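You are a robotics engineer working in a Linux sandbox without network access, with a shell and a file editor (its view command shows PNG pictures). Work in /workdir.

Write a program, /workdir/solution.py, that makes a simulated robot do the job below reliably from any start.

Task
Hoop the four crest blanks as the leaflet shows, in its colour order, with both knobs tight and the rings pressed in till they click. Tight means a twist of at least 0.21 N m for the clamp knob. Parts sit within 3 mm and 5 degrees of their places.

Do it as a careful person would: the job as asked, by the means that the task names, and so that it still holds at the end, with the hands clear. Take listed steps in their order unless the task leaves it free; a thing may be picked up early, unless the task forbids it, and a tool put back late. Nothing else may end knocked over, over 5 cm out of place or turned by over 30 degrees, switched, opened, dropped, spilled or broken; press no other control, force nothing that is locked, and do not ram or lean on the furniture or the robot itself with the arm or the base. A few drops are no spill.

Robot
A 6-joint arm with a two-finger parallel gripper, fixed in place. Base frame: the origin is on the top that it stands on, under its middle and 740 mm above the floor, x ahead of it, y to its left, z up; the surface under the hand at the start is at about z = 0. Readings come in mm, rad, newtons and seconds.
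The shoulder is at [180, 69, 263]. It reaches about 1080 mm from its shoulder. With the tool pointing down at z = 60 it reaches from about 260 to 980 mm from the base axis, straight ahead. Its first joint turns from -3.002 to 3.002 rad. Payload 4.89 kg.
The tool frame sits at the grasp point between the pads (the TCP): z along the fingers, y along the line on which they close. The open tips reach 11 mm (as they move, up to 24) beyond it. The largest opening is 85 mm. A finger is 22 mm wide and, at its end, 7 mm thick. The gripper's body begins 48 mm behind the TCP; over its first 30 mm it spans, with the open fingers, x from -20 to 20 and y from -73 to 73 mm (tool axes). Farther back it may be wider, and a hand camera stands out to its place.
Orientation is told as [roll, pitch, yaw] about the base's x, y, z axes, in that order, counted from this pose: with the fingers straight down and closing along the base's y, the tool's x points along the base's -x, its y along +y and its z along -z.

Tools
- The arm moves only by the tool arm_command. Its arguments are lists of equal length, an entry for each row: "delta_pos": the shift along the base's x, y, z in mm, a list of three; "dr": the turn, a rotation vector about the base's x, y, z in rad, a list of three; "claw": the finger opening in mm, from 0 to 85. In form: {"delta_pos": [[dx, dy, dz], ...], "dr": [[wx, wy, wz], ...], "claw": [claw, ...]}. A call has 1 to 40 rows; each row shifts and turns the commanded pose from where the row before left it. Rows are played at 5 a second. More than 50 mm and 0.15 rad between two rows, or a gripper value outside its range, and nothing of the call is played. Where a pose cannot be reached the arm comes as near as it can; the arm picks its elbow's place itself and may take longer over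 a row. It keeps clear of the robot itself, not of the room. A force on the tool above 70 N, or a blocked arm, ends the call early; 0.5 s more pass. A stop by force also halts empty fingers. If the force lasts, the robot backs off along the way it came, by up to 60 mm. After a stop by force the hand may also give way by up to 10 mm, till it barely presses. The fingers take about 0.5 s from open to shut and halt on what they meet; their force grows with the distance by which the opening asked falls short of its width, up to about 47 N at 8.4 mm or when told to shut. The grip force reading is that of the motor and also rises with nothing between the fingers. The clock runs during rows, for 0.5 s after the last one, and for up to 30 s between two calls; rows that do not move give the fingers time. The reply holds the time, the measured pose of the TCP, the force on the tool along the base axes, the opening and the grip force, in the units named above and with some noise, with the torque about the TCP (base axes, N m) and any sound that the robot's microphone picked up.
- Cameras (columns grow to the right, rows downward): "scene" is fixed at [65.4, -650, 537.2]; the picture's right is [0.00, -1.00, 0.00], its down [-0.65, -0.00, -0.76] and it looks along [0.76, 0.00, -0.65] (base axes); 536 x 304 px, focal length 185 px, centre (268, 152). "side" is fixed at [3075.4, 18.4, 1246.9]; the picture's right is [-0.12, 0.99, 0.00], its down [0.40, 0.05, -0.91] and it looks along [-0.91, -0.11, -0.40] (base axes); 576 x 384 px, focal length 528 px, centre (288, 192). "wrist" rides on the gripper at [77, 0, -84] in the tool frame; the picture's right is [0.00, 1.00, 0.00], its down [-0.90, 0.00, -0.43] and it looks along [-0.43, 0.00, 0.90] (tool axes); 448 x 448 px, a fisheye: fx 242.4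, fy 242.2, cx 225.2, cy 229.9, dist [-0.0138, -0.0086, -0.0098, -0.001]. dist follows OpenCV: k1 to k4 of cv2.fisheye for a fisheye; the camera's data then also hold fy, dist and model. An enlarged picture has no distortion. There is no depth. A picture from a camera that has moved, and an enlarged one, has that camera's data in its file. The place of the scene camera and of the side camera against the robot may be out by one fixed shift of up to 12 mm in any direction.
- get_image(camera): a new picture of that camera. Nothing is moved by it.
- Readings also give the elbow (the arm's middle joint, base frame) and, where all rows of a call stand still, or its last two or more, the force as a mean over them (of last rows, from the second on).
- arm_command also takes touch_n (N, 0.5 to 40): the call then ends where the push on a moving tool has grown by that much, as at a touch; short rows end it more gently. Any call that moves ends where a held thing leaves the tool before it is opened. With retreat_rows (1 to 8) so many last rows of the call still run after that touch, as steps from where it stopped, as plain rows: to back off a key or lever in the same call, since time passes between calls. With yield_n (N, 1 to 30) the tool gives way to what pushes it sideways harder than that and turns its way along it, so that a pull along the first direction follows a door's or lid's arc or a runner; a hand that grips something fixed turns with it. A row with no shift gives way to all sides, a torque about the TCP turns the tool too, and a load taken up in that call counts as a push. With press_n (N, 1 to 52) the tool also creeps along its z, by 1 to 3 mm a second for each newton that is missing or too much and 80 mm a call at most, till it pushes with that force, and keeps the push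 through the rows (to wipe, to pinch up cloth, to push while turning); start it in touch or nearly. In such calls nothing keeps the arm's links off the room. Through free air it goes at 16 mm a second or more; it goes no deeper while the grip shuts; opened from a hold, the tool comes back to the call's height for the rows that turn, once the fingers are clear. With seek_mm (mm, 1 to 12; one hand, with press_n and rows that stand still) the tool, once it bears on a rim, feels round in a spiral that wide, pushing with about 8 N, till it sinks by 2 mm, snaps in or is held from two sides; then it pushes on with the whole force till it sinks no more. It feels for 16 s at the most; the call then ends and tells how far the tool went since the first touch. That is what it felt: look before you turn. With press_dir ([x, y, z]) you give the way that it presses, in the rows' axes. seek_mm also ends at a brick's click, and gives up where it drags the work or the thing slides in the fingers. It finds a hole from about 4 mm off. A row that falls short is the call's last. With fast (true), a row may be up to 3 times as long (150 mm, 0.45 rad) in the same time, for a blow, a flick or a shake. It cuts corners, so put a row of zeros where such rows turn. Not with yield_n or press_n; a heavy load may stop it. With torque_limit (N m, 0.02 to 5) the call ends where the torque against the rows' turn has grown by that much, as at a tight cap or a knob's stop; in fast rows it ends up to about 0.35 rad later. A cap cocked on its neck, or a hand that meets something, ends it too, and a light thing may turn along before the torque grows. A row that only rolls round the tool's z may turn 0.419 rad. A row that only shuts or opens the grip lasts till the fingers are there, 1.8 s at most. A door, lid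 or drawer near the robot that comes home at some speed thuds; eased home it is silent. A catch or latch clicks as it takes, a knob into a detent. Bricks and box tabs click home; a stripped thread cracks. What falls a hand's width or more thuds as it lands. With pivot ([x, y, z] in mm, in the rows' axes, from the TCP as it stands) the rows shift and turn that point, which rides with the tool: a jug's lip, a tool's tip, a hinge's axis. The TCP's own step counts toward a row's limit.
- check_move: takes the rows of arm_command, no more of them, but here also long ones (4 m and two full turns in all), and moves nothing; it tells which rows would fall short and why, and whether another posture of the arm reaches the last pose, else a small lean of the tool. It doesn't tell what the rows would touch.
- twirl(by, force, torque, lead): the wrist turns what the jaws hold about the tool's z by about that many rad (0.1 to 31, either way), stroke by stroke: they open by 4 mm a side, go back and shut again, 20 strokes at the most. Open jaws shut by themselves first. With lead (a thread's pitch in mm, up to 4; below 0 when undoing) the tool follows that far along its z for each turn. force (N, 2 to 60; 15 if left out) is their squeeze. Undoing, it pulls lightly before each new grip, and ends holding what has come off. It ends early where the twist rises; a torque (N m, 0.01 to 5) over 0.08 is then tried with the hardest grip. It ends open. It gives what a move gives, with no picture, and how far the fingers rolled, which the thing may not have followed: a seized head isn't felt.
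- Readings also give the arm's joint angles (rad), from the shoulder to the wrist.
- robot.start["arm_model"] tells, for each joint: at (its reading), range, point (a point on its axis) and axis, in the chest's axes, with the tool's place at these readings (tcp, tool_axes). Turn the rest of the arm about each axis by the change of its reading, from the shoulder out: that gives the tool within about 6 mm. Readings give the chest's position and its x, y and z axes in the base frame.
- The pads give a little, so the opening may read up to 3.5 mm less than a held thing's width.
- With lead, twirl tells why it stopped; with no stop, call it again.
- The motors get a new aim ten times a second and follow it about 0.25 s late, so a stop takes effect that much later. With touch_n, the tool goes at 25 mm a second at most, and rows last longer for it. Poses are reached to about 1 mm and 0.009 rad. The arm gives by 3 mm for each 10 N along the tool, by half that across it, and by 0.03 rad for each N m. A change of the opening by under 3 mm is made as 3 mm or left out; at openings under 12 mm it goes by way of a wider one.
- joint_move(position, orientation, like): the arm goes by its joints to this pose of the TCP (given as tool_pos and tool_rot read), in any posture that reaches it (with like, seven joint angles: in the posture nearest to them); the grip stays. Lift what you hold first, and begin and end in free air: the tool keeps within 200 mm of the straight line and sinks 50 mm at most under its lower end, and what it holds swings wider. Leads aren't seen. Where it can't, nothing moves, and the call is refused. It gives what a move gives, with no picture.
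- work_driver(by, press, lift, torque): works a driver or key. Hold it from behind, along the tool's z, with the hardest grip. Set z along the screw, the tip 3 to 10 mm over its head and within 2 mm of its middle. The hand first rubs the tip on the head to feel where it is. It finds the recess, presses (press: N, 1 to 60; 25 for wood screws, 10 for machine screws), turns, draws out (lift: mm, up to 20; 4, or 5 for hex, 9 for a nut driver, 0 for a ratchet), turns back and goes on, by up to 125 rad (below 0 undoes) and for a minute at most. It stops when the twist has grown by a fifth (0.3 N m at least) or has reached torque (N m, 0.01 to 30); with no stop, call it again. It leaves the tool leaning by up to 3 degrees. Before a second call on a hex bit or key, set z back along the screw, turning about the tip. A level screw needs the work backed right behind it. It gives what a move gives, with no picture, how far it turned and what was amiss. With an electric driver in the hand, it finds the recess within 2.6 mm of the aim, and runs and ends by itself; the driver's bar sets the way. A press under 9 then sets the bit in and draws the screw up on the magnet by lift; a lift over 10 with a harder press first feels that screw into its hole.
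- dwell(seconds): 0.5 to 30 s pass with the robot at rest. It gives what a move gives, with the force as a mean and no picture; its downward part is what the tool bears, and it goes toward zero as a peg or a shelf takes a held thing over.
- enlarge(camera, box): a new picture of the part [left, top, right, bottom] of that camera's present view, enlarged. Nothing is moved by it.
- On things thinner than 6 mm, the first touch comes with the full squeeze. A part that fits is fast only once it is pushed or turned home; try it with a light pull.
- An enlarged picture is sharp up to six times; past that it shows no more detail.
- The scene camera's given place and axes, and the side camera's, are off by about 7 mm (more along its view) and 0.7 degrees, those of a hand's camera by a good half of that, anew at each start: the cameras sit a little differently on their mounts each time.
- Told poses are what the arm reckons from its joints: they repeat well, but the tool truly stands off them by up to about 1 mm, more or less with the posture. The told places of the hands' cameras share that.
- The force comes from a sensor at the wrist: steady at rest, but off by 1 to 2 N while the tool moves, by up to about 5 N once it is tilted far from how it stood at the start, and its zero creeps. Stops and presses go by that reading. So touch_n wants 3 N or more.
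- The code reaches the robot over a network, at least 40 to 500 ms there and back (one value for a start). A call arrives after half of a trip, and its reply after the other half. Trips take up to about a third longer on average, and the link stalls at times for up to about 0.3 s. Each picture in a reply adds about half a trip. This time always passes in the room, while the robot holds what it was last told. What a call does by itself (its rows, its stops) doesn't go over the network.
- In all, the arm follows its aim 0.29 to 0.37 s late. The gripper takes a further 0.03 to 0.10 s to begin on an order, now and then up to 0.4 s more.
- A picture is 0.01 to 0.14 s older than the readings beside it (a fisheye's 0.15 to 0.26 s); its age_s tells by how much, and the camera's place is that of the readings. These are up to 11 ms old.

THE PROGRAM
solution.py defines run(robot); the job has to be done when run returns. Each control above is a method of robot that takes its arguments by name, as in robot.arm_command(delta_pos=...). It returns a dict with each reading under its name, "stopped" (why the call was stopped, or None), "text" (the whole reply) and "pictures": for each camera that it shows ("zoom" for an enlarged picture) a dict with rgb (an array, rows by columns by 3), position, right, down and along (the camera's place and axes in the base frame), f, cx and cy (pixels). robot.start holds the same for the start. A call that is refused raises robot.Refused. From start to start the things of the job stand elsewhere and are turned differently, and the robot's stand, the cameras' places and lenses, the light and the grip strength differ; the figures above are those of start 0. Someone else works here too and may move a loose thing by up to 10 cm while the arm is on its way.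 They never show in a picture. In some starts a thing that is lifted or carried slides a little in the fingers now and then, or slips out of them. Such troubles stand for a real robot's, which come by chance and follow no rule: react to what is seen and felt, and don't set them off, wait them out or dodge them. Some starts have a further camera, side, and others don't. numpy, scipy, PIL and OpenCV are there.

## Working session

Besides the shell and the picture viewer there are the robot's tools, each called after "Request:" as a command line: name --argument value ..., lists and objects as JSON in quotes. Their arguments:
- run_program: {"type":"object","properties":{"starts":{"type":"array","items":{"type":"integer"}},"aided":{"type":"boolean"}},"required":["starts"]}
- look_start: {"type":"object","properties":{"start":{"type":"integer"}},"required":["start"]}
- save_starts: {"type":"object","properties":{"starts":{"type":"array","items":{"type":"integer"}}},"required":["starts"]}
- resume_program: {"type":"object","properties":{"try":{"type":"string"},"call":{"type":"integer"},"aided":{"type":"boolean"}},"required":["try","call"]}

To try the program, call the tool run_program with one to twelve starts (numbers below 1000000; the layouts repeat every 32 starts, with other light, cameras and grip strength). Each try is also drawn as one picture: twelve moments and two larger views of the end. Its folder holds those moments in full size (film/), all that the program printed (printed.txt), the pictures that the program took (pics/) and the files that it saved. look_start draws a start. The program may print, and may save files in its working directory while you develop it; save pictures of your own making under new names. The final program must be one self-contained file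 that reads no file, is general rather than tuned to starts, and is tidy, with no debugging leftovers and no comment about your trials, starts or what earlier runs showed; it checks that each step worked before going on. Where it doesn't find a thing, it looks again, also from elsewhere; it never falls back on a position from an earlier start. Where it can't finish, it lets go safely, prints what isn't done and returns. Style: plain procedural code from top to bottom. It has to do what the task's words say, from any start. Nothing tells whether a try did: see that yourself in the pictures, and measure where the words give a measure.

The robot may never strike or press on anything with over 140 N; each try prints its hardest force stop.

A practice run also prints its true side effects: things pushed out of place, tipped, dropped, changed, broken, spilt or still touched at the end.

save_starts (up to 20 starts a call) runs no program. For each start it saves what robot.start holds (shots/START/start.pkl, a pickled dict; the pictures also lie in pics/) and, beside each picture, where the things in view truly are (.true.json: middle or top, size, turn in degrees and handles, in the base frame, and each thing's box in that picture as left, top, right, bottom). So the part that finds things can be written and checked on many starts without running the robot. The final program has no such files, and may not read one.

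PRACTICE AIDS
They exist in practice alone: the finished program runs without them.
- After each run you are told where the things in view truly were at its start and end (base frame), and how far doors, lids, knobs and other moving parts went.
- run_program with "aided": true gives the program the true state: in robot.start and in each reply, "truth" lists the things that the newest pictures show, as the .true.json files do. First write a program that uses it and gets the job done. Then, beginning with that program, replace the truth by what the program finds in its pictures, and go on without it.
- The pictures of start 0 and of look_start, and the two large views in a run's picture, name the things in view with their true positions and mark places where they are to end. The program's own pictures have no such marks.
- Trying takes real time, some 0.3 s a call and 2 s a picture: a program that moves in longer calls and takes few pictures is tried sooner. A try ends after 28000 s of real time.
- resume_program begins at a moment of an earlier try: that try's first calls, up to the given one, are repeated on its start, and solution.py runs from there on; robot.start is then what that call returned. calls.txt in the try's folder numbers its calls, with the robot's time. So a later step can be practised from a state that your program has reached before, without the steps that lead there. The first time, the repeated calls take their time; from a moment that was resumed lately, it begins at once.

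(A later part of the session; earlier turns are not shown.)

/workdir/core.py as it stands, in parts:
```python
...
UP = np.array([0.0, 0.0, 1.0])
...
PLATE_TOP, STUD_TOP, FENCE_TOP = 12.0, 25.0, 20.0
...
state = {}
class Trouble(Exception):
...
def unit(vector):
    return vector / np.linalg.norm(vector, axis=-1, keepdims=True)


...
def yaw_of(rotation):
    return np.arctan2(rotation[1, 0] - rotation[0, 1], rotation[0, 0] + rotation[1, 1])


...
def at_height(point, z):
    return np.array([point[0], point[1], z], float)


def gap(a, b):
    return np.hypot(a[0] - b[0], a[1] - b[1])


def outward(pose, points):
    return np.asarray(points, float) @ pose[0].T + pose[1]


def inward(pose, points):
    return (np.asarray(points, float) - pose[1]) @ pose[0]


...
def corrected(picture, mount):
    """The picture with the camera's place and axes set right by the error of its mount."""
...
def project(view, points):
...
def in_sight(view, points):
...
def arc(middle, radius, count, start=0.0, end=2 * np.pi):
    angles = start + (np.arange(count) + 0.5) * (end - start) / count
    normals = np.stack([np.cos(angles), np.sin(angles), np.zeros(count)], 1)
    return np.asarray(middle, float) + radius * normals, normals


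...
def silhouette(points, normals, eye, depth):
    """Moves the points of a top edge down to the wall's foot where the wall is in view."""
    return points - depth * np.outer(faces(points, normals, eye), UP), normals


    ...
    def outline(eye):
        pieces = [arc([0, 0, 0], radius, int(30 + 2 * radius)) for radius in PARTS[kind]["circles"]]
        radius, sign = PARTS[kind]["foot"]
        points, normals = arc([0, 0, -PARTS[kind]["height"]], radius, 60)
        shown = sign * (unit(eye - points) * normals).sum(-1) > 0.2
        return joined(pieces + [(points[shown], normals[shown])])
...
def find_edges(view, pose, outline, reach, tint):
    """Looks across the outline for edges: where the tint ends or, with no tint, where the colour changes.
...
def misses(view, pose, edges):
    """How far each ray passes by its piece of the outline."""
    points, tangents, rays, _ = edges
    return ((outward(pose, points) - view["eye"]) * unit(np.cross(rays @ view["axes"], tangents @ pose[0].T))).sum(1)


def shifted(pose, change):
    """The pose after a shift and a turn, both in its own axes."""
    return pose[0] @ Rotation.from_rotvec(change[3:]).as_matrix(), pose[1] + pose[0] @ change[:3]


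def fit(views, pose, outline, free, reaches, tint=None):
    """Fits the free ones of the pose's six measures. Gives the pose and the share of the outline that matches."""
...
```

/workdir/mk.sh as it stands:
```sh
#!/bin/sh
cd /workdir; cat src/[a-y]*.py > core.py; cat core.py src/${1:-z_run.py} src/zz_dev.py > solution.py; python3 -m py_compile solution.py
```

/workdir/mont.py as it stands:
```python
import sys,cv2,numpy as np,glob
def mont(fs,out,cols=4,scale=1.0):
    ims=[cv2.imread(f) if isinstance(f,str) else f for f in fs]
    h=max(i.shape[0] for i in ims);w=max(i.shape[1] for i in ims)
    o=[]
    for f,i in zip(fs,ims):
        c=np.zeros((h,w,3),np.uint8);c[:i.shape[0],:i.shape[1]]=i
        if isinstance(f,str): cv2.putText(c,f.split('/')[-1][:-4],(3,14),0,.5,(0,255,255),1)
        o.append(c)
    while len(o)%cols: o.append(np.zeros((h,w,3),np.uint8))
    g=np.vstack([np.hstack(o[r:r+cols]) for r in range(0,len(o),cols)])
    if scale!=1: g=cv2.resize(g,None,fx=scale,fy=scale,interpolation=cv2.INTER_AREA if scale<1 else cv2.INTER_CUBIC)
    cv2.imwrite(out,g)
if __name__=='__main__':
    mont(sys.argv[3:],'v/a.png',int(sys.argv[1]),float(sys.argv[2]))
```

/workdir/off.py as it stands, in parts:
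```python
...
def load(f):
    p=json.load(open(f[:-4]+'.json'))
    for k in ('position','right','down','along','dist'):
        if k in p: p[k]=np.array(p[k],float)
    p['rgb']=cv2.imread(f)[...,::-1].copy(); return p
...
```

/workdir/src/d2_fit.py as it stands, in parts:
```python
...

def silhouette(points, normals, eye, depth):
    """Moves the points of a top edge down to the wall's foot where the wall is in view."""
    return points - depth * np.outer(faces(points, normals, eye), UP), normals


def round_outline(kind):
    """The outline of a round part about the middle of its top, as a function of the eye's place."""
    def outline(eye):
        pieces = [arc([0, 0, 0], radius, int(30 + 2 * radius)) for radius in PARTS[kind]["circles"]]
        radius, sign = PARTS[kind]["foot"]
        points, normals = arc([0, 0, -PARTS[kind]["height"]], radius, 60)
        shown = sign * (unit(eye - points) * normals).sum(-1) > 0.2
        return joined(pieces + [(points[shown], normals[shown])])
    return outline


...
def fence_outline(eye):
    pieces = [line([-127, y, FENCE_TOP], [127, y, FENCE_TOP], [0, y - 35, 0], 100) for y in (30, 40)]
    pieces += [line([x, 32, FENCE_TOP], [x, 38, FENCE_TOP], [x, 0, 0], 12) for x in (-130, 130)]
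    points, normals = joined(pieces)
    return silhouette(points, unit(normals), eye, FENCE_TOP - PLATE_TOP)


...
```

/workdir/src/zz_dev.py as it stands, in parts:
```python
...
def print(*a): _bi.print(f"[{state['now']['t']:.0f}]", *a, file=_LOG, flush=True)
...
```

Request:
run_program --starts '[7,9,14]' --aided true

```text
start 7: the program ran to its end; ended at 75 s after 46 calls; force stops 0; side effects: none; picture: runs/011_start7/film.png
truly, at the start (base frame, mm): crest frame middle [563.0, -170.0, 20.0], turned 174.0 degrees; backing disc middle [166.0, -404.0, 20.0], turned -19.0 degrees; crest blank middle [800.0, -258.0, 21.0], turned 0.0 degrees; backing disc middle [190.0, -333.0, 20.0], turned -19.0 degrees; crest blank middle [800.0, -408.0, 21.0], turned 0.0 degrees; backing disc middle [214.0, -262.0, 20.0], turned -19.0 degrees; crest blank middle [800.0, -183.0, 21.0], turned 0.0 degrees; backing disc middle [238.0, -191.0, 20.0], turned -19.0 degrees; crest blank middle [800.0, -333.0, 21.0], turned 0.0 degrees; clamp knob middle [323.0, -374.0, 11.0], turned 105.0 degrees; clamp knob middle [918.0, -211.0, 11.0], turned -76.0 degrees; hoop ring middle [434.0, -346.0, 7.0], turned -97.0 degrees; hoop ring middle [545.0, -446.0, 7.0], turned 118.0 degrees; hoop ring middle [556.0, -350.0, 7.0], turned -178.0 degrees; hoop ring middle [694.0, -346.0, 7.0], turned 173.0 degrees; hooping leaflet middle [478.0, -2.0, 133.0], turned 0.0 degrees
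truly, at the end (base frame, mm): crest frame middle [563.0, -170.0, 20.0], turned 174.0 degrees; backing disc middle [166.0, -404.0, 20.0], turned -19.0 degrees; crest blank middle [800.0, -258.0, 21.0], turned 0.0 degrees; backing disc middle [190.0, -333.0, 20.0], turned -19.0 degrees; crest blank middle [800.0, -408.0, 21.0], turned 0.0 degrees; backing disc middle [214.0, -262.0, 20.0], turned -19.0 degrees; crest blank middle [800.0, -183.0, 21.0], turned 0.0 degrees; backing disc middle [238.0, -191.0, 20.0], turned -19.0 degrees; crest blank middle [800.0, -333.0, 21.0], turned 0.0 degrees; clamp knob middle [323.0, -374.0, 11.0], turned 105.0 degrees; clamp knob middle [918.0, -211.0, 11.0], turned -76.0 degrees; hoop ring middle [434.0, -346.0, 7.0], turned -97.0 degrees; hoop ring middle [545.0, -446.0, 7.0], turned 118.0 degrees; hoop ring middle [556.0, -350.0, 7.0], turned -178.0 degrees; hoop ring middle [694.0, -346.0, 7.0], turned 173.0 degrees; frame rest middle [526.0, -154.0, 6.0], turned 2.0 degrees

start 9: the program ran to its end; ended at 62 s after 46 calls; force stops 0; side effects: none; picture: runs/011_start9/film.png
truly, at the start (base frame, mm): crest frame middle [620.0, 227.0, 20.0], turned 20.0 degrees; backing disc middle [853.0, 449.0, 20.0], turned -175.0 degrees; crest blank middle [211.0, 303.0, 21.0], turned -173.0 degrees; backing disc middle [860.0, 374.0, 20.0], turned -175.0 degrees; crest blank middle [192.0, 452.0, 21.0], turned -173.0 degrees; backing disc middle [866.0, 299.0, 20.0], turned -175.0 degrees; crest blank middle [220.0, 228.0, 21.0], turned -173.0 degrees; backing disc middle [873.0, 225.0, 20.0], turned -175.0 degrees; crest blank middle [201.0, 377.0, 21.0], turned -173.0 degrees; clamp knob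 middle [666.0, 420.0, 11.0], turned -19.0 degrees; clamp knob middle [401.0, 479.0, 11.0], turned 35.0 degrees; hoop ring middle [514.0, 423.0, 7.0], turned 140.0 degrees; hoop ring middle [308.0, 456.0, 7.0], turned -43.0 degrees; hoop ring middle [625.0, 156.0, 7.0], turned 103.0 degrees; hoop ring middle [392.0, 407.0, 7.0], turned -2.0 degrees; blank board middle [206.0, 340.0, 10.0], turned -173.0 degrees
truly, at the end (base frame, mm): crest frame middle [620.0, 227.0, 20.0], turned 20.0 degrees; backing disc middle [853.0, 449.0, 20.0], turned -175.0 degrees; crest blank middle [211.0, 303.0, 21.0], turned -173.0 degrees; backing disc middle [860.0, 374.0, 20.0], turned -175.0 degrees; crest blank middle [192.0, 452.0, 21.0], turned -173.0 degrees; backing disc middle [866.0, 299.0, 20.0], turned -175.0 degrees; crest blank middle [220.0, 228.0, 21.0], turned -173.0 degrees; backing disc middle [873.0, 225.0, 20.0], turned -175.0 degrees; crest blank middle [201.0, 377.0, 21.0], turned -173.0 degrees; clamp knob middle [666.0, 420.0, 11.0], turned -19.0 degrees; clamp knob middle [401.0, 479.0, 11.0], turned 35.0 degrees; hoop ring middle [514.0, 423.0, 7.0], turned 140.0 degrees; hoop ring middle [308.0, 456.0, 7.0], turned -43.0 degrees; hoop ring middle [625.0, 156.0, 7.0], turned 103.0 degrees; hoop ring middle [392.0, 407.0, 7.0], turned -2.0 degrees; frame rest middle [658.0, 242.0, 6.0], turned -176.0 degrees

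start 14: the program ran to its end; ended at 79 s after 46 calls; force stops 0; side effects: none; picture: runs/011_start14/film.png
truly, at the start (base frame, mm): crest frame middle [556.0, 257.0, 20.0], turned -143.0 degrees; backing disc middle [494.0, -128.0, 20.0], turned 58.0 degrees; crest blank middle [750.0, 484.0, 21.0], turned 41.0 degrees; backing disc middle [431.0, -88.0, 20.0], turned 58.0 degrees; crest blank middle [850.0, 372.0, 21.0], turned 41.0 degrees; backing disc middle [368.0, -48.0, 20.0], turned 58.0 degrees; crest blank middle [701.0, 540.0, 21.0], turned 41.0 degrees; backing disc middle [304.0, -8.0, 20.0], turned 58.0 degrees; crest blank middle [800.0, 428.0, 21.0], turned 41.0 degrees; clamp knob middle [656.0, 44.0, 11.0], turned 138.0 degrees; clamp knob middle [952.0, 409.0, 11.0], turned -122.0 degrees; hoop ring middle [580.0, 11.0, 7.0], turned -63.0 degrees; hoop ring middle [750.0, 1.0, 7.0], turned -7.0 degrees; hoop ring middle [721.0, 115.0, 7.0], turned -122.0 degrees; hoop ring middle [760.0, 199.0, 7.0], turned -140.0 degrees; backing board middle [399.0, -68.0, 10.0], turned 58.0 degrees
truly, at the end (base frame, mm): crest frame middle [556.0, 257.0, 20.0], turned -143.0 degrees; backing disc middle [494.0, -128.0, 20.0], turned 58.0 degrees; crest blank middle [750.0, 484.0, 21.0], turned 41.0 degrees; backing disc middle [431.0, -88.0, 20.0], turned 58.0 degrees; crest blank middle [850.0, 372.0, 21.0], turned 41.0 degrees; backing disc middle [368.0, -48.0, 20.0], turned 58.0 degrees; crest blank middle [701.0, 540.0, 21.0], turned 41.0 degrees; backing disc middle [304.0, -8.0, 20.0], turned 58.0 degrees; crest blank middle [800.0, 428.0, 21.0], turned 41.0 degrees; clamp knob middle [656.0, 44.0, 11.0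], turned 138.0 degrees; clamp knob middle [952.0, 409.0, 11.0], turned -122.0 degrees; hoop ring middle [580.0, 11.0, 7.0], turned -63.0 degrees; hoop ring middle [750.0, 1.0, 7.0], turned -7.0 degrees; hoop ring middle [721.0, 115.0, 7.0], turned -122.0 degrees; hoop ring middle [760.0, 199.0, 7.0], turned -140.0 degrees; frame rest middle [539.0, 223.0, 6.0], turned 38.0 degrees
```

```bash
cd /workdir && cat > t7.py <<'E'
from core import *
import pickle,time,sys
np.set_printoptions(suppress=True,precision=2,linewidth=200)
def cal(views,plate,outline=fence_outline):
    scale = np.array([4, 4, 4, 0.01, 0.01, 0.01, 1, 1, 0.01])
    def trial(values):
        values = values * scale
        return [corrected(view, values[:6]) for view in views], shifted(plate, np.r_[values[6:8], 0, 0, 0, values[8]])
    values = np.zeros(9)
    for reach in (16, 8, 4, 2, 1, 1):
        seen, pose = trial(values)
        edges = [find_edges(view, pose, outline, reach, redness) for view in seen]
        def residuals(values):
            seen, pose = trial(values)
            return np.concatenate([misses(view, pose, edge) for view, edge in zip(seen, edges)] + [0.2 * values[:6]])
        result = least_squares(residuals, values, loss="cauchy", f_scale=reach / 3)
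        values = result.x
    seen,pose=trial(values)
    return (values*scale)[:6],pose,np.median(abs(result.fun)),[(v,e,misses(v,pose,e)) for v,e in zip(seen,edges)]
if __name__=='__main__':
  for s in sys.argv[1:]:
    d=pickle.load(open(f'{s}/dump.pkl','rb'));state.update(d['state']);T=d['truth0'];T=T['things'] if isinstance(T,dict) else T
    p0=state['plate']
    for sub in (('W',),('M',),('M','L0','L1'),('M','L0'),('W','L0','L1'),('W','S','M','L0','L1')):
        views=[v for v in d['views'] if v.get('tag',[0])[0] in sub]
        m,pose,med,E=cal(views,p0)
        S=[corrected(v,m) for v in d['views'] if v.get('tag',[0])[0]=='S'];err=[]
        for t in T:
            if t['name'] in('crest blank','backing disc'):
                c=at_height(t['centre'],t['foot_top_z'][1])
                for v in S:
                    if in_sight(v,c) and gap(c,v['eye'])<250:
                        ol=lambda eye:silhouette(*arc([0,0,0],22,60),eye,2.5)
                        q,sh=fit([v],(np.eye(3),c),ol,(0,1),(6,3,2));err.append(gap(q[1],c))
        print(s[9:],sub,m*[1,1,1,1e3,1e3,1e3],pose[1][:2],round(np.degrees(yaw_of(pose[0])),2),round(med,2),'discs',np.percentile(err,[50,90]))
    for v,e,r in E:
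        n=np.cross(e[1],UP);k=[(n[:,1]<-.5),(n[:,1]>.5),(n[:,0]<-.5),(n[:,0]>.5)]
        print('   ',v['tag'],[ (round(float(np.median(r[a])),2),int(e[0][a][0,2])) if a.sum()>3 else None for a in k])
E
python3 t7.py runs/011_start*
```

```text
start14 ('W',) [-0.22 -0.06  4.25  0.86 -3.59 -4.16] [619.31 160.41] 45.37 0.28 discs [0.89 1.53]
start14 ('M',) [-0.04 -1.68  5.05 -1.77 -8.88  3.4 ] [619.03 160.34] 44.92 0.08 discs [1.71 2.44]
start14 ('M', 'L0', 'L1') [  0.82  -1.9    4.96  -2.5  -10.89  -1.38] [619.19 160.44] 45.11 0.11 discs [1.81 2.41]
start14 ('M', 'L0') [  0.39  -3.44   4.51  -7.65 -11.45   6.38] [618.84 160.2 ] 44.72 0.16 discs [1.88 2.94]
start14 ('W', 'L0', 'L1') [ 0.21 -3.2   3.35 -9.83 -6.4  -0.12] [619.16 160.31] 45.11 0.23 discs [1.36 1.65]
start14 ('W', 'S', 'M', 'L0', 'L1') [ 0.55 -3.22  3.48 -9.79 -9.41  2.41] [619.1  160.29] 45.02 0.36 discs [1.64 2.2 ]
    ('W', 2.3) [(0.2, 12), (0.97, 20), (0.34, 20), (0.1, 20)]
    ('M', 2.3) [(0.48, 12), (0.26, 20), None, (-0.17, 20)]
    ('M', 2.3) [(0.72, 12), (0.04, 20), (-0.77, 20), None]
    ('W', 0.8) [(0.19, 20), (0.35, 20), (0.03, 20), (-0.04, 20)]
    ('M', 0.8) [(0.35, 20), (-0.28, 20), None, None]
    ('M', 0.8) [(0.54, 20), (-0.53, 20), (-0.15, 20), None]
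    ('W', -0.8) [(0.88, 20), (0.16, 12), (-0.37, 20), (0.31, 20)]
    ('M', -0.8) [(-0.03, 20), None, None, (-0.79, 20)]
    ('M', -0.8) [(0.32, 20), (0.95, 12), (-0.23, 20), None]
    ('W', -2.3) [(0.65, 20), (0.05, 12), (-0.09, 20), (-0.46, 20)]
    ('M', -2.3) [(-0.27, 20), (0.53, 12), None, (-0.47, 20)]
    ('M', -2.3) [(-0.25, 20), (0.66, 12), None, None]
    ('L0', -2.3) [(0.18, 20), None, None, None]
    ('L0', -0.8) [(0.23, 20), (1.03, 12), None, (0.28, 20)]
    ('L0', 0.8) [(0.23, 12), (0.18, 20), None, (-0.05, 20)]
    ('L0', 2.3) [None, (-0.19, 20), None, (0.43, 12)]
    ('L1', 2.3) [(0.97, 12), (0.28, 20), (0.56, 12), None]
    ('L1', 0.8) [(-0.35, 20), (0.79, 12), None, None]
    ('L1', -0.8) [(-0.21, 20), None, (0.27, 20), None]
    ('L1', -2.3) [(-0.07, 20), (0.13, 20), (0.01, 20), None]
    ('S', -260) [(0.62, 12), None, None, (0.75, 20)]
    ('S', 0) [(1.47, 12), (1.18, 20), (1.44, 20), (0.03, 20)]
    ('S', 260) [None, (0.28, 20), (-0.07, 20), (1.99, 12)]
    ('S', 1) [(0.49, 20), (0.49, 12), (0.62, 20), (0.15, 20)]
start7 ('W',) [  4.75   6.24  -7.48 -12.54  14.37   1.  ] [ 499.67 -273.98] 0.06 0.25 discs [1.48 3.28]
start7 ('M',) [  4.73   5.44  -6.17 -11.92   9.97   6.66] [ 499.52 -274.2 ] -0.28 0.09 discs [0.94 1.75]
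start7 ('M', 'L0', 'L1') [  5.01   3.12  -7.01 -19.38  10.67   1.62] [ 499.74 -274.09] -0.01 0.17 discs [0.83 1.83]
start7 ('M', 'L0') [  5.01   3.19  -6.93 -19.21  10.67   1.48] [ 499.66 -274.11] 0.0 0.15 discs [0.84 1.84]
start7 ('W', 'L0', 'L1') [  4.01   4.14  -8.02 -20.26  16.39   3.87] [ 499.73 -274.06] -0.03 0.24 discs [1.87 3.22]
start7 ('W', 'S', 'M', 'L0', 'L1') [  4.24   3.8   -8.31 -21.66  15.03   3.12] [ 499.68 -274.11] -0.0 0.27 discs [1.77 3.34]
    ('W', 2.3) [(0.46, 12), (0.55, 20), (-0.06, 20), (-0.23, 20)]
    ('M', 2.3) [(1.05, 12), (-0.05, 20), None, (-0.3, 20)]
    ('M', 2.3) [(1.12, 12), (-0.19, 20), (-1.03, 20), None]
    ('W', 0.8) [(0.05, 20), (0.25, 20), (-0.07, 20), (-0.15, 20)]
    ('M', 0.8) [(0.5, 20), (-0.41, 20), None, None]
    ('M', 0.8) [(0.37, 20), (-0.34, 20), (-0.22, 20), None]
    ('W', -0.8) [(0.75, 20), (-0.04, 12), (-0.06, 20), (-0.29, 20)]
    ('M', -0.8) [(-0.11, 20), (0.9, 12), None, None]
    ('M', -0.8) [(-0.13, 20), (0.95, 12), (-0.19, 20), None]
    ('W', -2.3) [(0.45, 12), (-0.16, 20), (-0.3, 20), (0.26, 20)]
    ('M', -2.3) [(-0.29, 12), (0.41, 20), None, (-0.06, 20)]
    ('M', -2.3) [(-0.44, 12), (0.57, 20), None, None]
    ('L0', -2.3) [(-0.01, 20), (0.25, 12), None, (0.88, 12)]
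    ('L0', -0.8) [(0.15, 20), (0.92, 12), None, (-0.01, 20)]
    ('L0', 0.8) [(0.26, 12), (0.13, 20), None, (-0.03, 20)]
    ('L0', 2.3) [None, (0.09, 20), None, (-0.12, 20)]
    ('L1', 2.3) [None, (-0.06, 20), (1.07, 12), None]
    ('L1', 0.8) [(0.04, 20), (0.65, 12), None, None]
    ('L1', -0.8) [(0.13, 20), (0.93, 12), (0.37, 20), None]
    ('L1', -2.3) [(0.96, 12), (0.14, 20), (0.5, 20), None]
    ('S', -260) [(2.2, 12), (0.24, 20), None, (0.04, 20)]
    ('S', 0) [None, (-0.05, 20), (-0.08, 20), (0.24, 20)]
    ('S', 260) [None, (0.12, 20), (-1.5, 20), None]
    ('S', 1) [(-0.04, 20), (0.64, 12), (0.57, 20), (0.36, 20)]
start9 ('W',) [-1.9   2.63 -5.01 -2.96 10.39  3.31] [549.89 326.13] -179.73 0.29 discs [1.91 2.39]
start9 ('M',) [-1.86  2.44 -3.72 -0.68  8.18  2.83] [549.79 326.35] -179.71 0.16 discs [2.15 2.67]
start9 ('M', 'L0', 'L1') [-1.74  0.63 -4.3  -7.11  6.2   6.52] [549.91 326.25] -179.99 0.28 discs [1.99 2.28]
start9 ('M', 'L0') [-2.01  1.11 -4.12 -5.27  7.2   6.74] [549.85 326.3 ] -179.98 0.22 discs [2.06 2.74]
start9 ('W', 'L0', 'L1') [-1.18  1.61 -5.22 -6.78  6.69  5.95] [550.   326.25] 179.98 0.32 discs [1.46 2.37]
start9 ('W', 'S', 'M', 'L0', 'L1') [-0.46  1.93 -4.51 -4.32  1.9   9.25] [550.08 326.19] 179.86 0.4 discs [1.6  2.26]
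    ('W', 2.3) [(0.37, 20), (0.43, 12), (0.03, 20), (0.66, 20)]
    ('M', 2.3) [(0.52, 20), (-0.08, 12), (0.04, 20), None]
    ('M', 2.3) [(0.15, 20), (0.36, 12), None, (-0.76, 20)]
    ('W', 0.8) [(0.46, 20), (0.39, 12), (-0.17, 20), (0.04, 20)]
    ('M', 0.8) [(-0.45, 20), None, (-0.39, 20), None]
    ('M', 0.8) [(-0.42, 20), None, None, (-0.51, 20)]
    ('W', -0.8) [(0.25, 12), (0.25, 20), (0.78, 20), (0.0, 20)]
    ('M', -0.8) [(-0.02, 12), (0.44, 20), (-0.56, 20), None]
    ('M', -0.8) [(-0.36, 12), (0.68, 20), None, (0.04, 20)]
    ('W', -2.3) [(0.08, 12), (0.87, 20), (0.17, 20), (0.17, 20)]
    ('M', -2.3) [(0.76, 12), (-0.01, 20), (-0.32, 20), None]
    ('M', -2.3) [(0.74, 12), (0.05, 20), None, (-0.11, 20)]
    ('L0', -2.3) [(0.63, 12), (0.51, 20), (0.5, 12), None]
    ('L0', -0.8) [(-0.01, 12), (0.75, 20), (0.24, 20), None]
    ('L0', 0.8) [(-0.18, 20), None, (0.56, 20), None]
    ('L0', 2.3) [(-0.37, 20), (0.93, 12), None, None]
    ('L1', 2.3) [(0.68, 20), (0.95, 12), None, (0.19, 20)]
    ('L1', 0.8) [(0.2, 20), (1.04, 12), None, (0.37, 12)]
    ('L1', -0.8) [(0.79, 12), (-0.15, 20), None, None]
    ('L1', -2.3) [None, (0.01, 20), None, (-0.02, 20)]
    ('S', 260) [None, (0.21, 20), (-0.14, 20), (1.27, 12)]
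    ('S', 0) [(1.27, 12), (1.28, 20), (1.12, 20), (-0.11, 20)]
    ('S', -260) [(0.2, 12), (2.09, 20), None, (0.17, 20)]
    ('S', 1) [(0.39, 20), (0.58, 12), (0.27, 20), (0.7, 20)]
```

```bash
cd /workdir && cat > viz.py <<'E'
from core import *
def overlay(v,pose,outline,edges=None,k=2,crop=None):
    im=cv2.resize(v['rgb'][...,::-1],None,fx=k,fy=k,interpolation=cv2.INTER_CUBIC).copy()
    P,_=outline(inward(pose,v['eye']))
    for u in project(v,outward(pose,P)): cv2.circle(im,tuple(np.round((u+.5)*k-.5).astype(int).clip(-9,9999).tolist()),1,(255,0,0),-1)
    if edges is not None and len(edges[0]):
        for u in project(v,v['eye']+100*edges[2]@v['axes']): cv2.circle(im,tuple(np.round((u+.5)*k-.5).astype(int).tolist()),1,(0,255,255),-1)
    return im
E
cat > t8.py <<'E'
from t7 import *
from viz import overlay
from mont import mont
d=pickle.load(open('runs/011_start7/dump.pkl','rb'));state.update(d['state'])
views=[v for v in d['views'] if v.get('tag',[0])[0] in ('M','L0','L1')]
m,pose,med,E=cal(views,state['plate'])
o=[]
for v,e,r in E:
    if v['tag'] in (('L1',-2.3),('L0',-0.8)):
        im=overlay(v,pose,fence_outline,e,5);c=(project(v,outward(pose,e[0][np.abs(e[0][:,0]).argmax()]))*5).astype(int);o.append(im[c[1]-350:c[1]+350,c[0]-350:c[0]+350])
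mont(o,'v/a.png',2,1)
E
python3 t8.py
```

```text
(no output)
```

View /workdir/v/a.png

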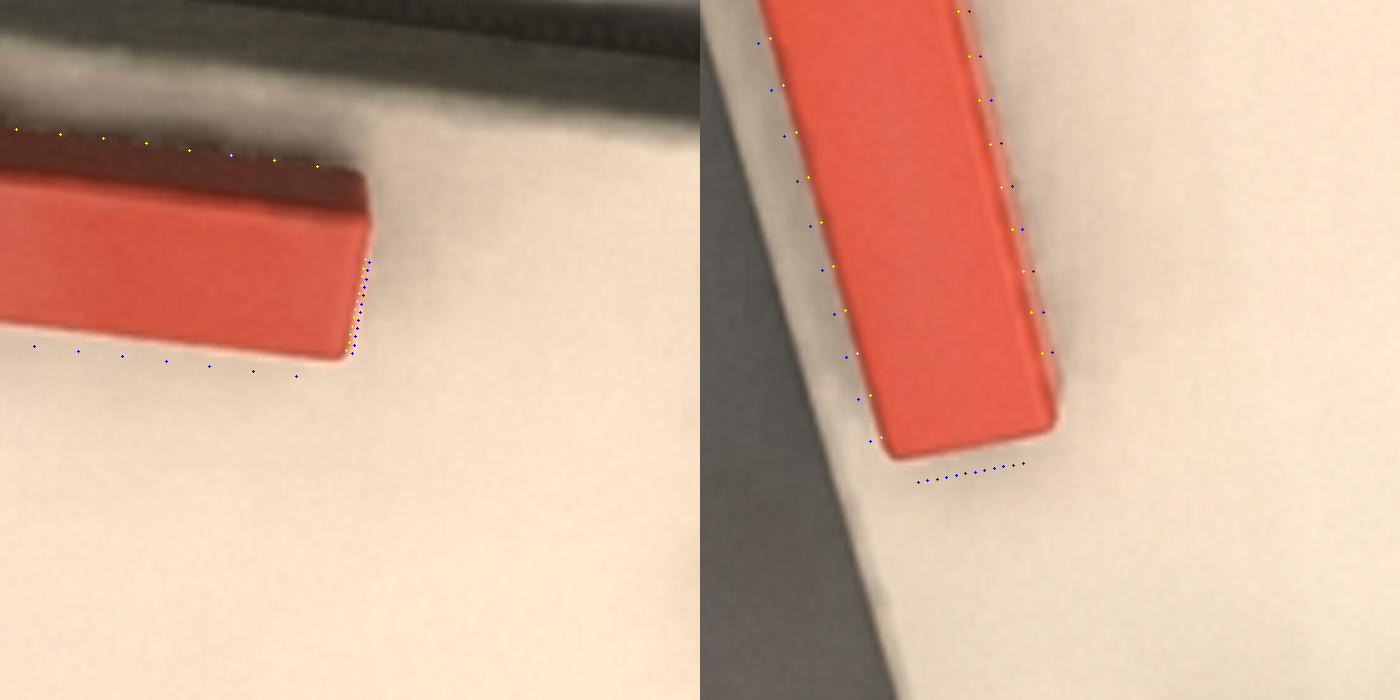

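```bash
cd /workdir && python3 - <<'E'
s=open('src/d2_fit.py').read()
i=s.index('def silhouette');j=s.index('def round_outline')
s=s[:i]+'''def silhouette(points, normals, eye, depth, rounding):
    """Where a wall with these top edges and rounded corners ends for the eye; walls seen at a graze are left out."""
    facing = (unit(eye - points) * normals).sum(-1)
    cores = points - rounding * normals - np.outer(np.where(facing > 0, depth - rounding, rounding), UP)
    aside = unit(np.cross(np.cross(UP, normals), eye - cores))
    clear = (facing < 0.02) | (facing > 0.2)
    return (cores + rounding * aside)[clear], normals[clear]


'''+s[j:]
s=s.replace("return silhouette(points, unit(normals), eye, FENCE_TOP - PLATE_TOP)","return silhouette(points, unit(normals), eye, FENCE_TOP - PLATE_TOP, state.get('rho', 1.3))")
open('src/d2_fit.py','w').write(s)
s=open('t7.py').read()
s=s.replace("eye,2.5)","eye,2.5,0)").replace("for sub in (('W',),('M',),('M','L0','L1'),('M','L0'),('W','L0','L1'),('W','S','M','L0','L1')):","for sub,state['rho'] in [(a,b) for a in (('M','L0','L1'),('M',)) for b in (.8,1.2,1.6,2)]:").replace("print(s[9:],sub,","print(s[9:],sub,state['rho'],").replace("for v,e,r in E:","for v,e,r in E[:0]:")
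open('t7.py','w').write(s)
E
./mk.sh z_dev1.py; python3 t7.py runs/011_start*
```

```text
start14 ('M', 'L0', 'L1') 0.8 [  0.83  -2.48   5.43  -4.06 -10.97  -0.88] [619.21 160.48] 45.09 0.1 discs [1.71 2.34]
start14 ('M', 'L0', 'L1') 1.2 [  0.84  -2.79   5.64  -4.78 -10.97  -0.88] [619.21 160.47] 45.09 0.13 discs [1.79 2.32]
start14 ('M', 'L0', 'L1') 1.6 [  0.84  -2.82   5.94  -4.41 -10.96  -0.93] [619.21 160.47] 45.09 0.12 discs [1.89 2.39]
start14 ('M', 'L0', 'L1') 2 [  0.83  -2.62   6.32  -3.09 -10.95  -0.94] [619.21 160.47] 45.1 0.06 discs [1.95 2.53]
start14 ('M',) 0.8 [-0.33 -1.87  5.62 -1.76 -4.3  -6.37] [619.41 160.59] 45.53 0.03 discs [1.51 2.09]
start14 ('M',) 1.2 [-0.32 -2.08  5.86 -2.06 -4.48 -6.01] [619.4  160.58] 45.51 0.03 discs [1.68 2.14]
start14 ('M',) 1.6 [-0.3  -2.28  6.11 -2.37 -4.64 -5.69] [619.4  160.58] 45.49 0.03 discs [1.73 2.2 ]
start14 ('M',) 2 [-0.29 -2.49  6.35 -2.67 -4.81 -5.35] [619.39 160.57] 45.47 0.03 discs [1.77 2.28]
start7 ('M', 'L0', 'L1') 0.8 [  4.76   5.19  -5.68 -12.13  11.28   2.49] [ 499.67 -274.16] -0.03 0.12 discs [0.89 2.55]
start7 ('M', 'L0', 'L1') 1.2 [  4.76   4.93  -5.45 -12.63  11.31   2.41] [ 499.67 -274.15] -0.03 0.13 discs [0.93 2.47]
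start7 ('M', 'L0', 'L1') 1.6 [  4.74   5.01  -5.12 -11.86  11.39   2.38] [ 499.67 -274.15] -0.02 0.1 discs [0.9  2.34]
start7 ('M', 'L0', 'L1') 2 [  4.72   5.2   -4.73 -10.63  11.42   2.43] [ 499.66 -274.16] -0.02 0.06 discs [0.85 2.11]
start7 ('M',) 0.8 [  4.82   5.5   -5.51 -11.04   8.99   8.28] [ 499.45 -274.23] -0.39 0.05 discs [1.18 3.16]
start7 ('M',) 1.2 [  4.83   5.29  -5.27 -11.34   8.95   8.29] [ 499.45 -274.23] -0.39 0.05 discs [1.17 3.14]
start7 ('M',) 1.6 [  4.83   5.08  -5.02 -11.64   8.93   8.27] [ 499.44 -274.23] -0.39 0.05 discs [1.15 3.12]
start7 ('M',) 2 [  4.84   4.87  -4.78 -11.94   8.95   8.14] [ 499.44 -274.23] -0.38 0.05 discs [1.18 3.04]
start9 ('M', 'L0', 'L1') 0.8 [-1.11  2.03 -3.31 -1.88  3.95  5.75] [549.83 326.3 ] -179.96 0.15 discs [2.07 2.96]
start9 ('M', 'L0', 'L1') 1.2 [-0.97  2.09 -2.98 -1.15  3.39  5.9 ] [549.86 326.3 ] -179.98 0.13 discs [2.14 3.05]
start9 ('M', 'L0', 'L1') 1.6 [-0.83  2.26 -2.61  0.02  2.89  5.95] [549.9  326.31] 180.0 0.09 discs [2.23 2.49]
start9 ('M', 'L0', 'L1') 2 [-0.74  2.47 -2.2   1.36  2.57  5.88] [549.91 326.32] 179.99 0.08 discs [2.38 2.66]
start9 ('M',) 0.8 [-2.25  2.64 -3.    0.63 11.32 -2.46] [549.57 326.36] -179.36 0.06 discs [2.35 2.83]
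start9 ('M',) 1.2 [-2.25  2.43 -2.75  0.33 11.32 -2.43] [549.57 326.36] -179.37 0.06 discs [2.34 2.81]
start9 ('M',) 1.6 [-2.26  2.22 -2.51  0.03 11.31 -2.38] [549.58 326.36] -179.37 0.06 discs [2.38 2.8 ]
start9 ('M',) 2 [-2.25  2.02 -2.26 -0.27 11.28 -2.34] [549.58 326.36] -179.37 0.06 discs [2.43 2.84]
```

```bash
cd /workdir && cat > t8.py <<'E'
from t7 import *
for s in sys.argv[1:]:
    d=pickle.load(open(f'{s}/dump.pkl','rb'));state.update(d['state']);T=d['truth0'];T=T['things'] if isinstance(T,dict) else T
    V=[v for v in d['views'] if 'tag' in v]
    for rho in (2,2.2,2.5):
        state['rho']=rho
        m,pose,med,E=cal([v for v in V if v['tag'][0] in('M','L0','L1')],state['plate']);print(s,rho,m*[1,1,1,1e3,1e3,1e3],round(med,3))
    state['rho']=2
    for sel in ([('M',2.3),('M',-.8),('L0',-2.3),('L0',.8),('L1',2.3),('L1',-.8)],[('M',2.3),('M',-.8),('M',.8),('M',-2.3),('L0',-2.3),('L0',.8),('L1',2.3),('L1',-.8)]):
        m2,pose2,med,E=cal([v for v in V if v['tag'] in sel],state['plate']);print('  sub',m2*[1,1,1,1e3,1e3,1e3],round(med,3),pose2[1]-pose[1])
    m,pose,med,E=cal([v for v in V if v['tag'][0] in('M','L0','L1')],state['plate'])
    for v in [corrected(v,m) for v in V if v['tag'][0]=='S']:
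        o=[]
        for t in T:
            if t['name'] in('crest blank','backing disc'):
                c=at_height(t['centre'],t['foot_top_z'][1])
                if in_sight(v,c) and gap(c,v['eye'])<300:
                    ol=lambda eye:silhouette(*arc([0,0,0],22,60),eye,2.5,0)
                    q,sh=fit([v],(np.eye(3),c),ol,(0,1),(6,3,2));o.append((project(v,c).round().tolist(),(project(v,q[1])-project(v,c)).round(1).tolist()))
        print('    ',v['tag'],*o[:5])
E
python3 t8.py runs/011_start*
```

```text
runs/011_start14 2 [  0.83  -2.62   6.32  -3.09 -10.95  -0.94] 0.063
runs/011_start14 2.2 [  0.82  -2.51   6.51  -2.41 -10.94  -0.93] 0.064
runs/011_start14 2.5 [  0.81  -2.38   6.78  -1.5  -10.92  -0.91] 0.083
  sub [  0.94  -2.85   6.16  -4.41 -10.92  -0.23] 0.041 [ 0.02 -0.07  0.  ]
  sub [  0.84  -2.6    6.33  -2.99 -11.1   -0.69] 0.061 [ 0.01 -0.    0.  ]
     ('S', -260) ([262.0, 106.0], [-1.1, -1.5]) ([272.0, 161.0], [-0.9, -0.9]) ([280.0, 212.0], [-0.8, -0.8]) ([286.0, 256.0], [-1.0, -0.8])
     ('S', 0)
     ('S', 260) ([195.0, 271.0], [-1.2, -1.1]) ([196.0, 178.0], [-0.8, -1.0]) ([195.0, 228.0], [-1.2, -0.6])
     ('S', 1)
runs/011_start7 2 [  4.72   5.2   -4.73 -10.63  11.42   2.43] 0.061
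runs/011_start7 2.2 [ 4.72  5.3  -4.54 -9.98 11.41  2.47] 0.061
runs/011_start7 2.5 [ 4.72  5.44 -4.25 -9.11 11.4   2.53] 0.088
  sub [  4.74   5.17  -4.73 -10.6   11.48   2.38] 0.048 [ 0.05 -0.01  0.  ]
  sub [  4.78   5.09  -4.76 -11.03  11.19   2.46] 0.062 [0.02 0.01 0.  ]
     ('S', -260) ([266.0, 99.0], [0.2, 0.4]) ([247.0, 149.0], [-0.2, 0.5]) ([229.0, 198.0], [-0.4, 0.5]) ([213.0, 241.0], [-0.7, 0.5])
     ('S', 0) ([398.0, 164.0], [-0.0, 0.4]) ([381.0, 202.0], [-0.1, 0.3])
     ('S', 260) ([182.0, 199.0], [0.1, -0.0]) ([179.0, 94.0], [0.5, 0.5]) ([185.0, 245.0], [-2.4, 0.1]) ([180.0, 148.0], [0.3, -0.1])
     ('S', 1) ([64.0, 157.0], [-0.7, -0.9]) ([72.0, 116.0], [-0.6, -1.0])
runs/011_start9 2 [-0.74  2.47 -2.2   1.36  2.57  5.88] 0.078
runs/011_start9 2.2 [-0.7   2.57 -1.99  2.06  2.46  5.81] 0.081
runs/011_start9 2.5 [-0.61  2.66 -1.72  2.8   2.22  5.53] 0.111
  sub [-0.81  2.45 -2.18  0.84  2.94  5.56] 0.046 [ 0.03 -0.07  0.  ]
  sub [-0.93  2.62 -2.14  1.91  3.42  5.76] 0.065 [ 0.05 -0.04  0.  ]
     ('S', 260) ([171.0, 208.0], [-1.0, -1.5]) ([151.0, 105.0], [-0.4, -1.3]) ([181.0, 253.0], [0.8, -1.0]) ([160.0, 158.0], [-0.4, -1.9])
     ('S', 0)
     ('S', -260) ([258.0, 104.0], [-0.3, -1.6]) ([262.0, 159.0], [-0.7, -1.7]) ([264.0, 210.0], [-0.2, -1.6]) ([265.0, 254.0], [-0.5, -1.0])
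     ('S', 1)
```

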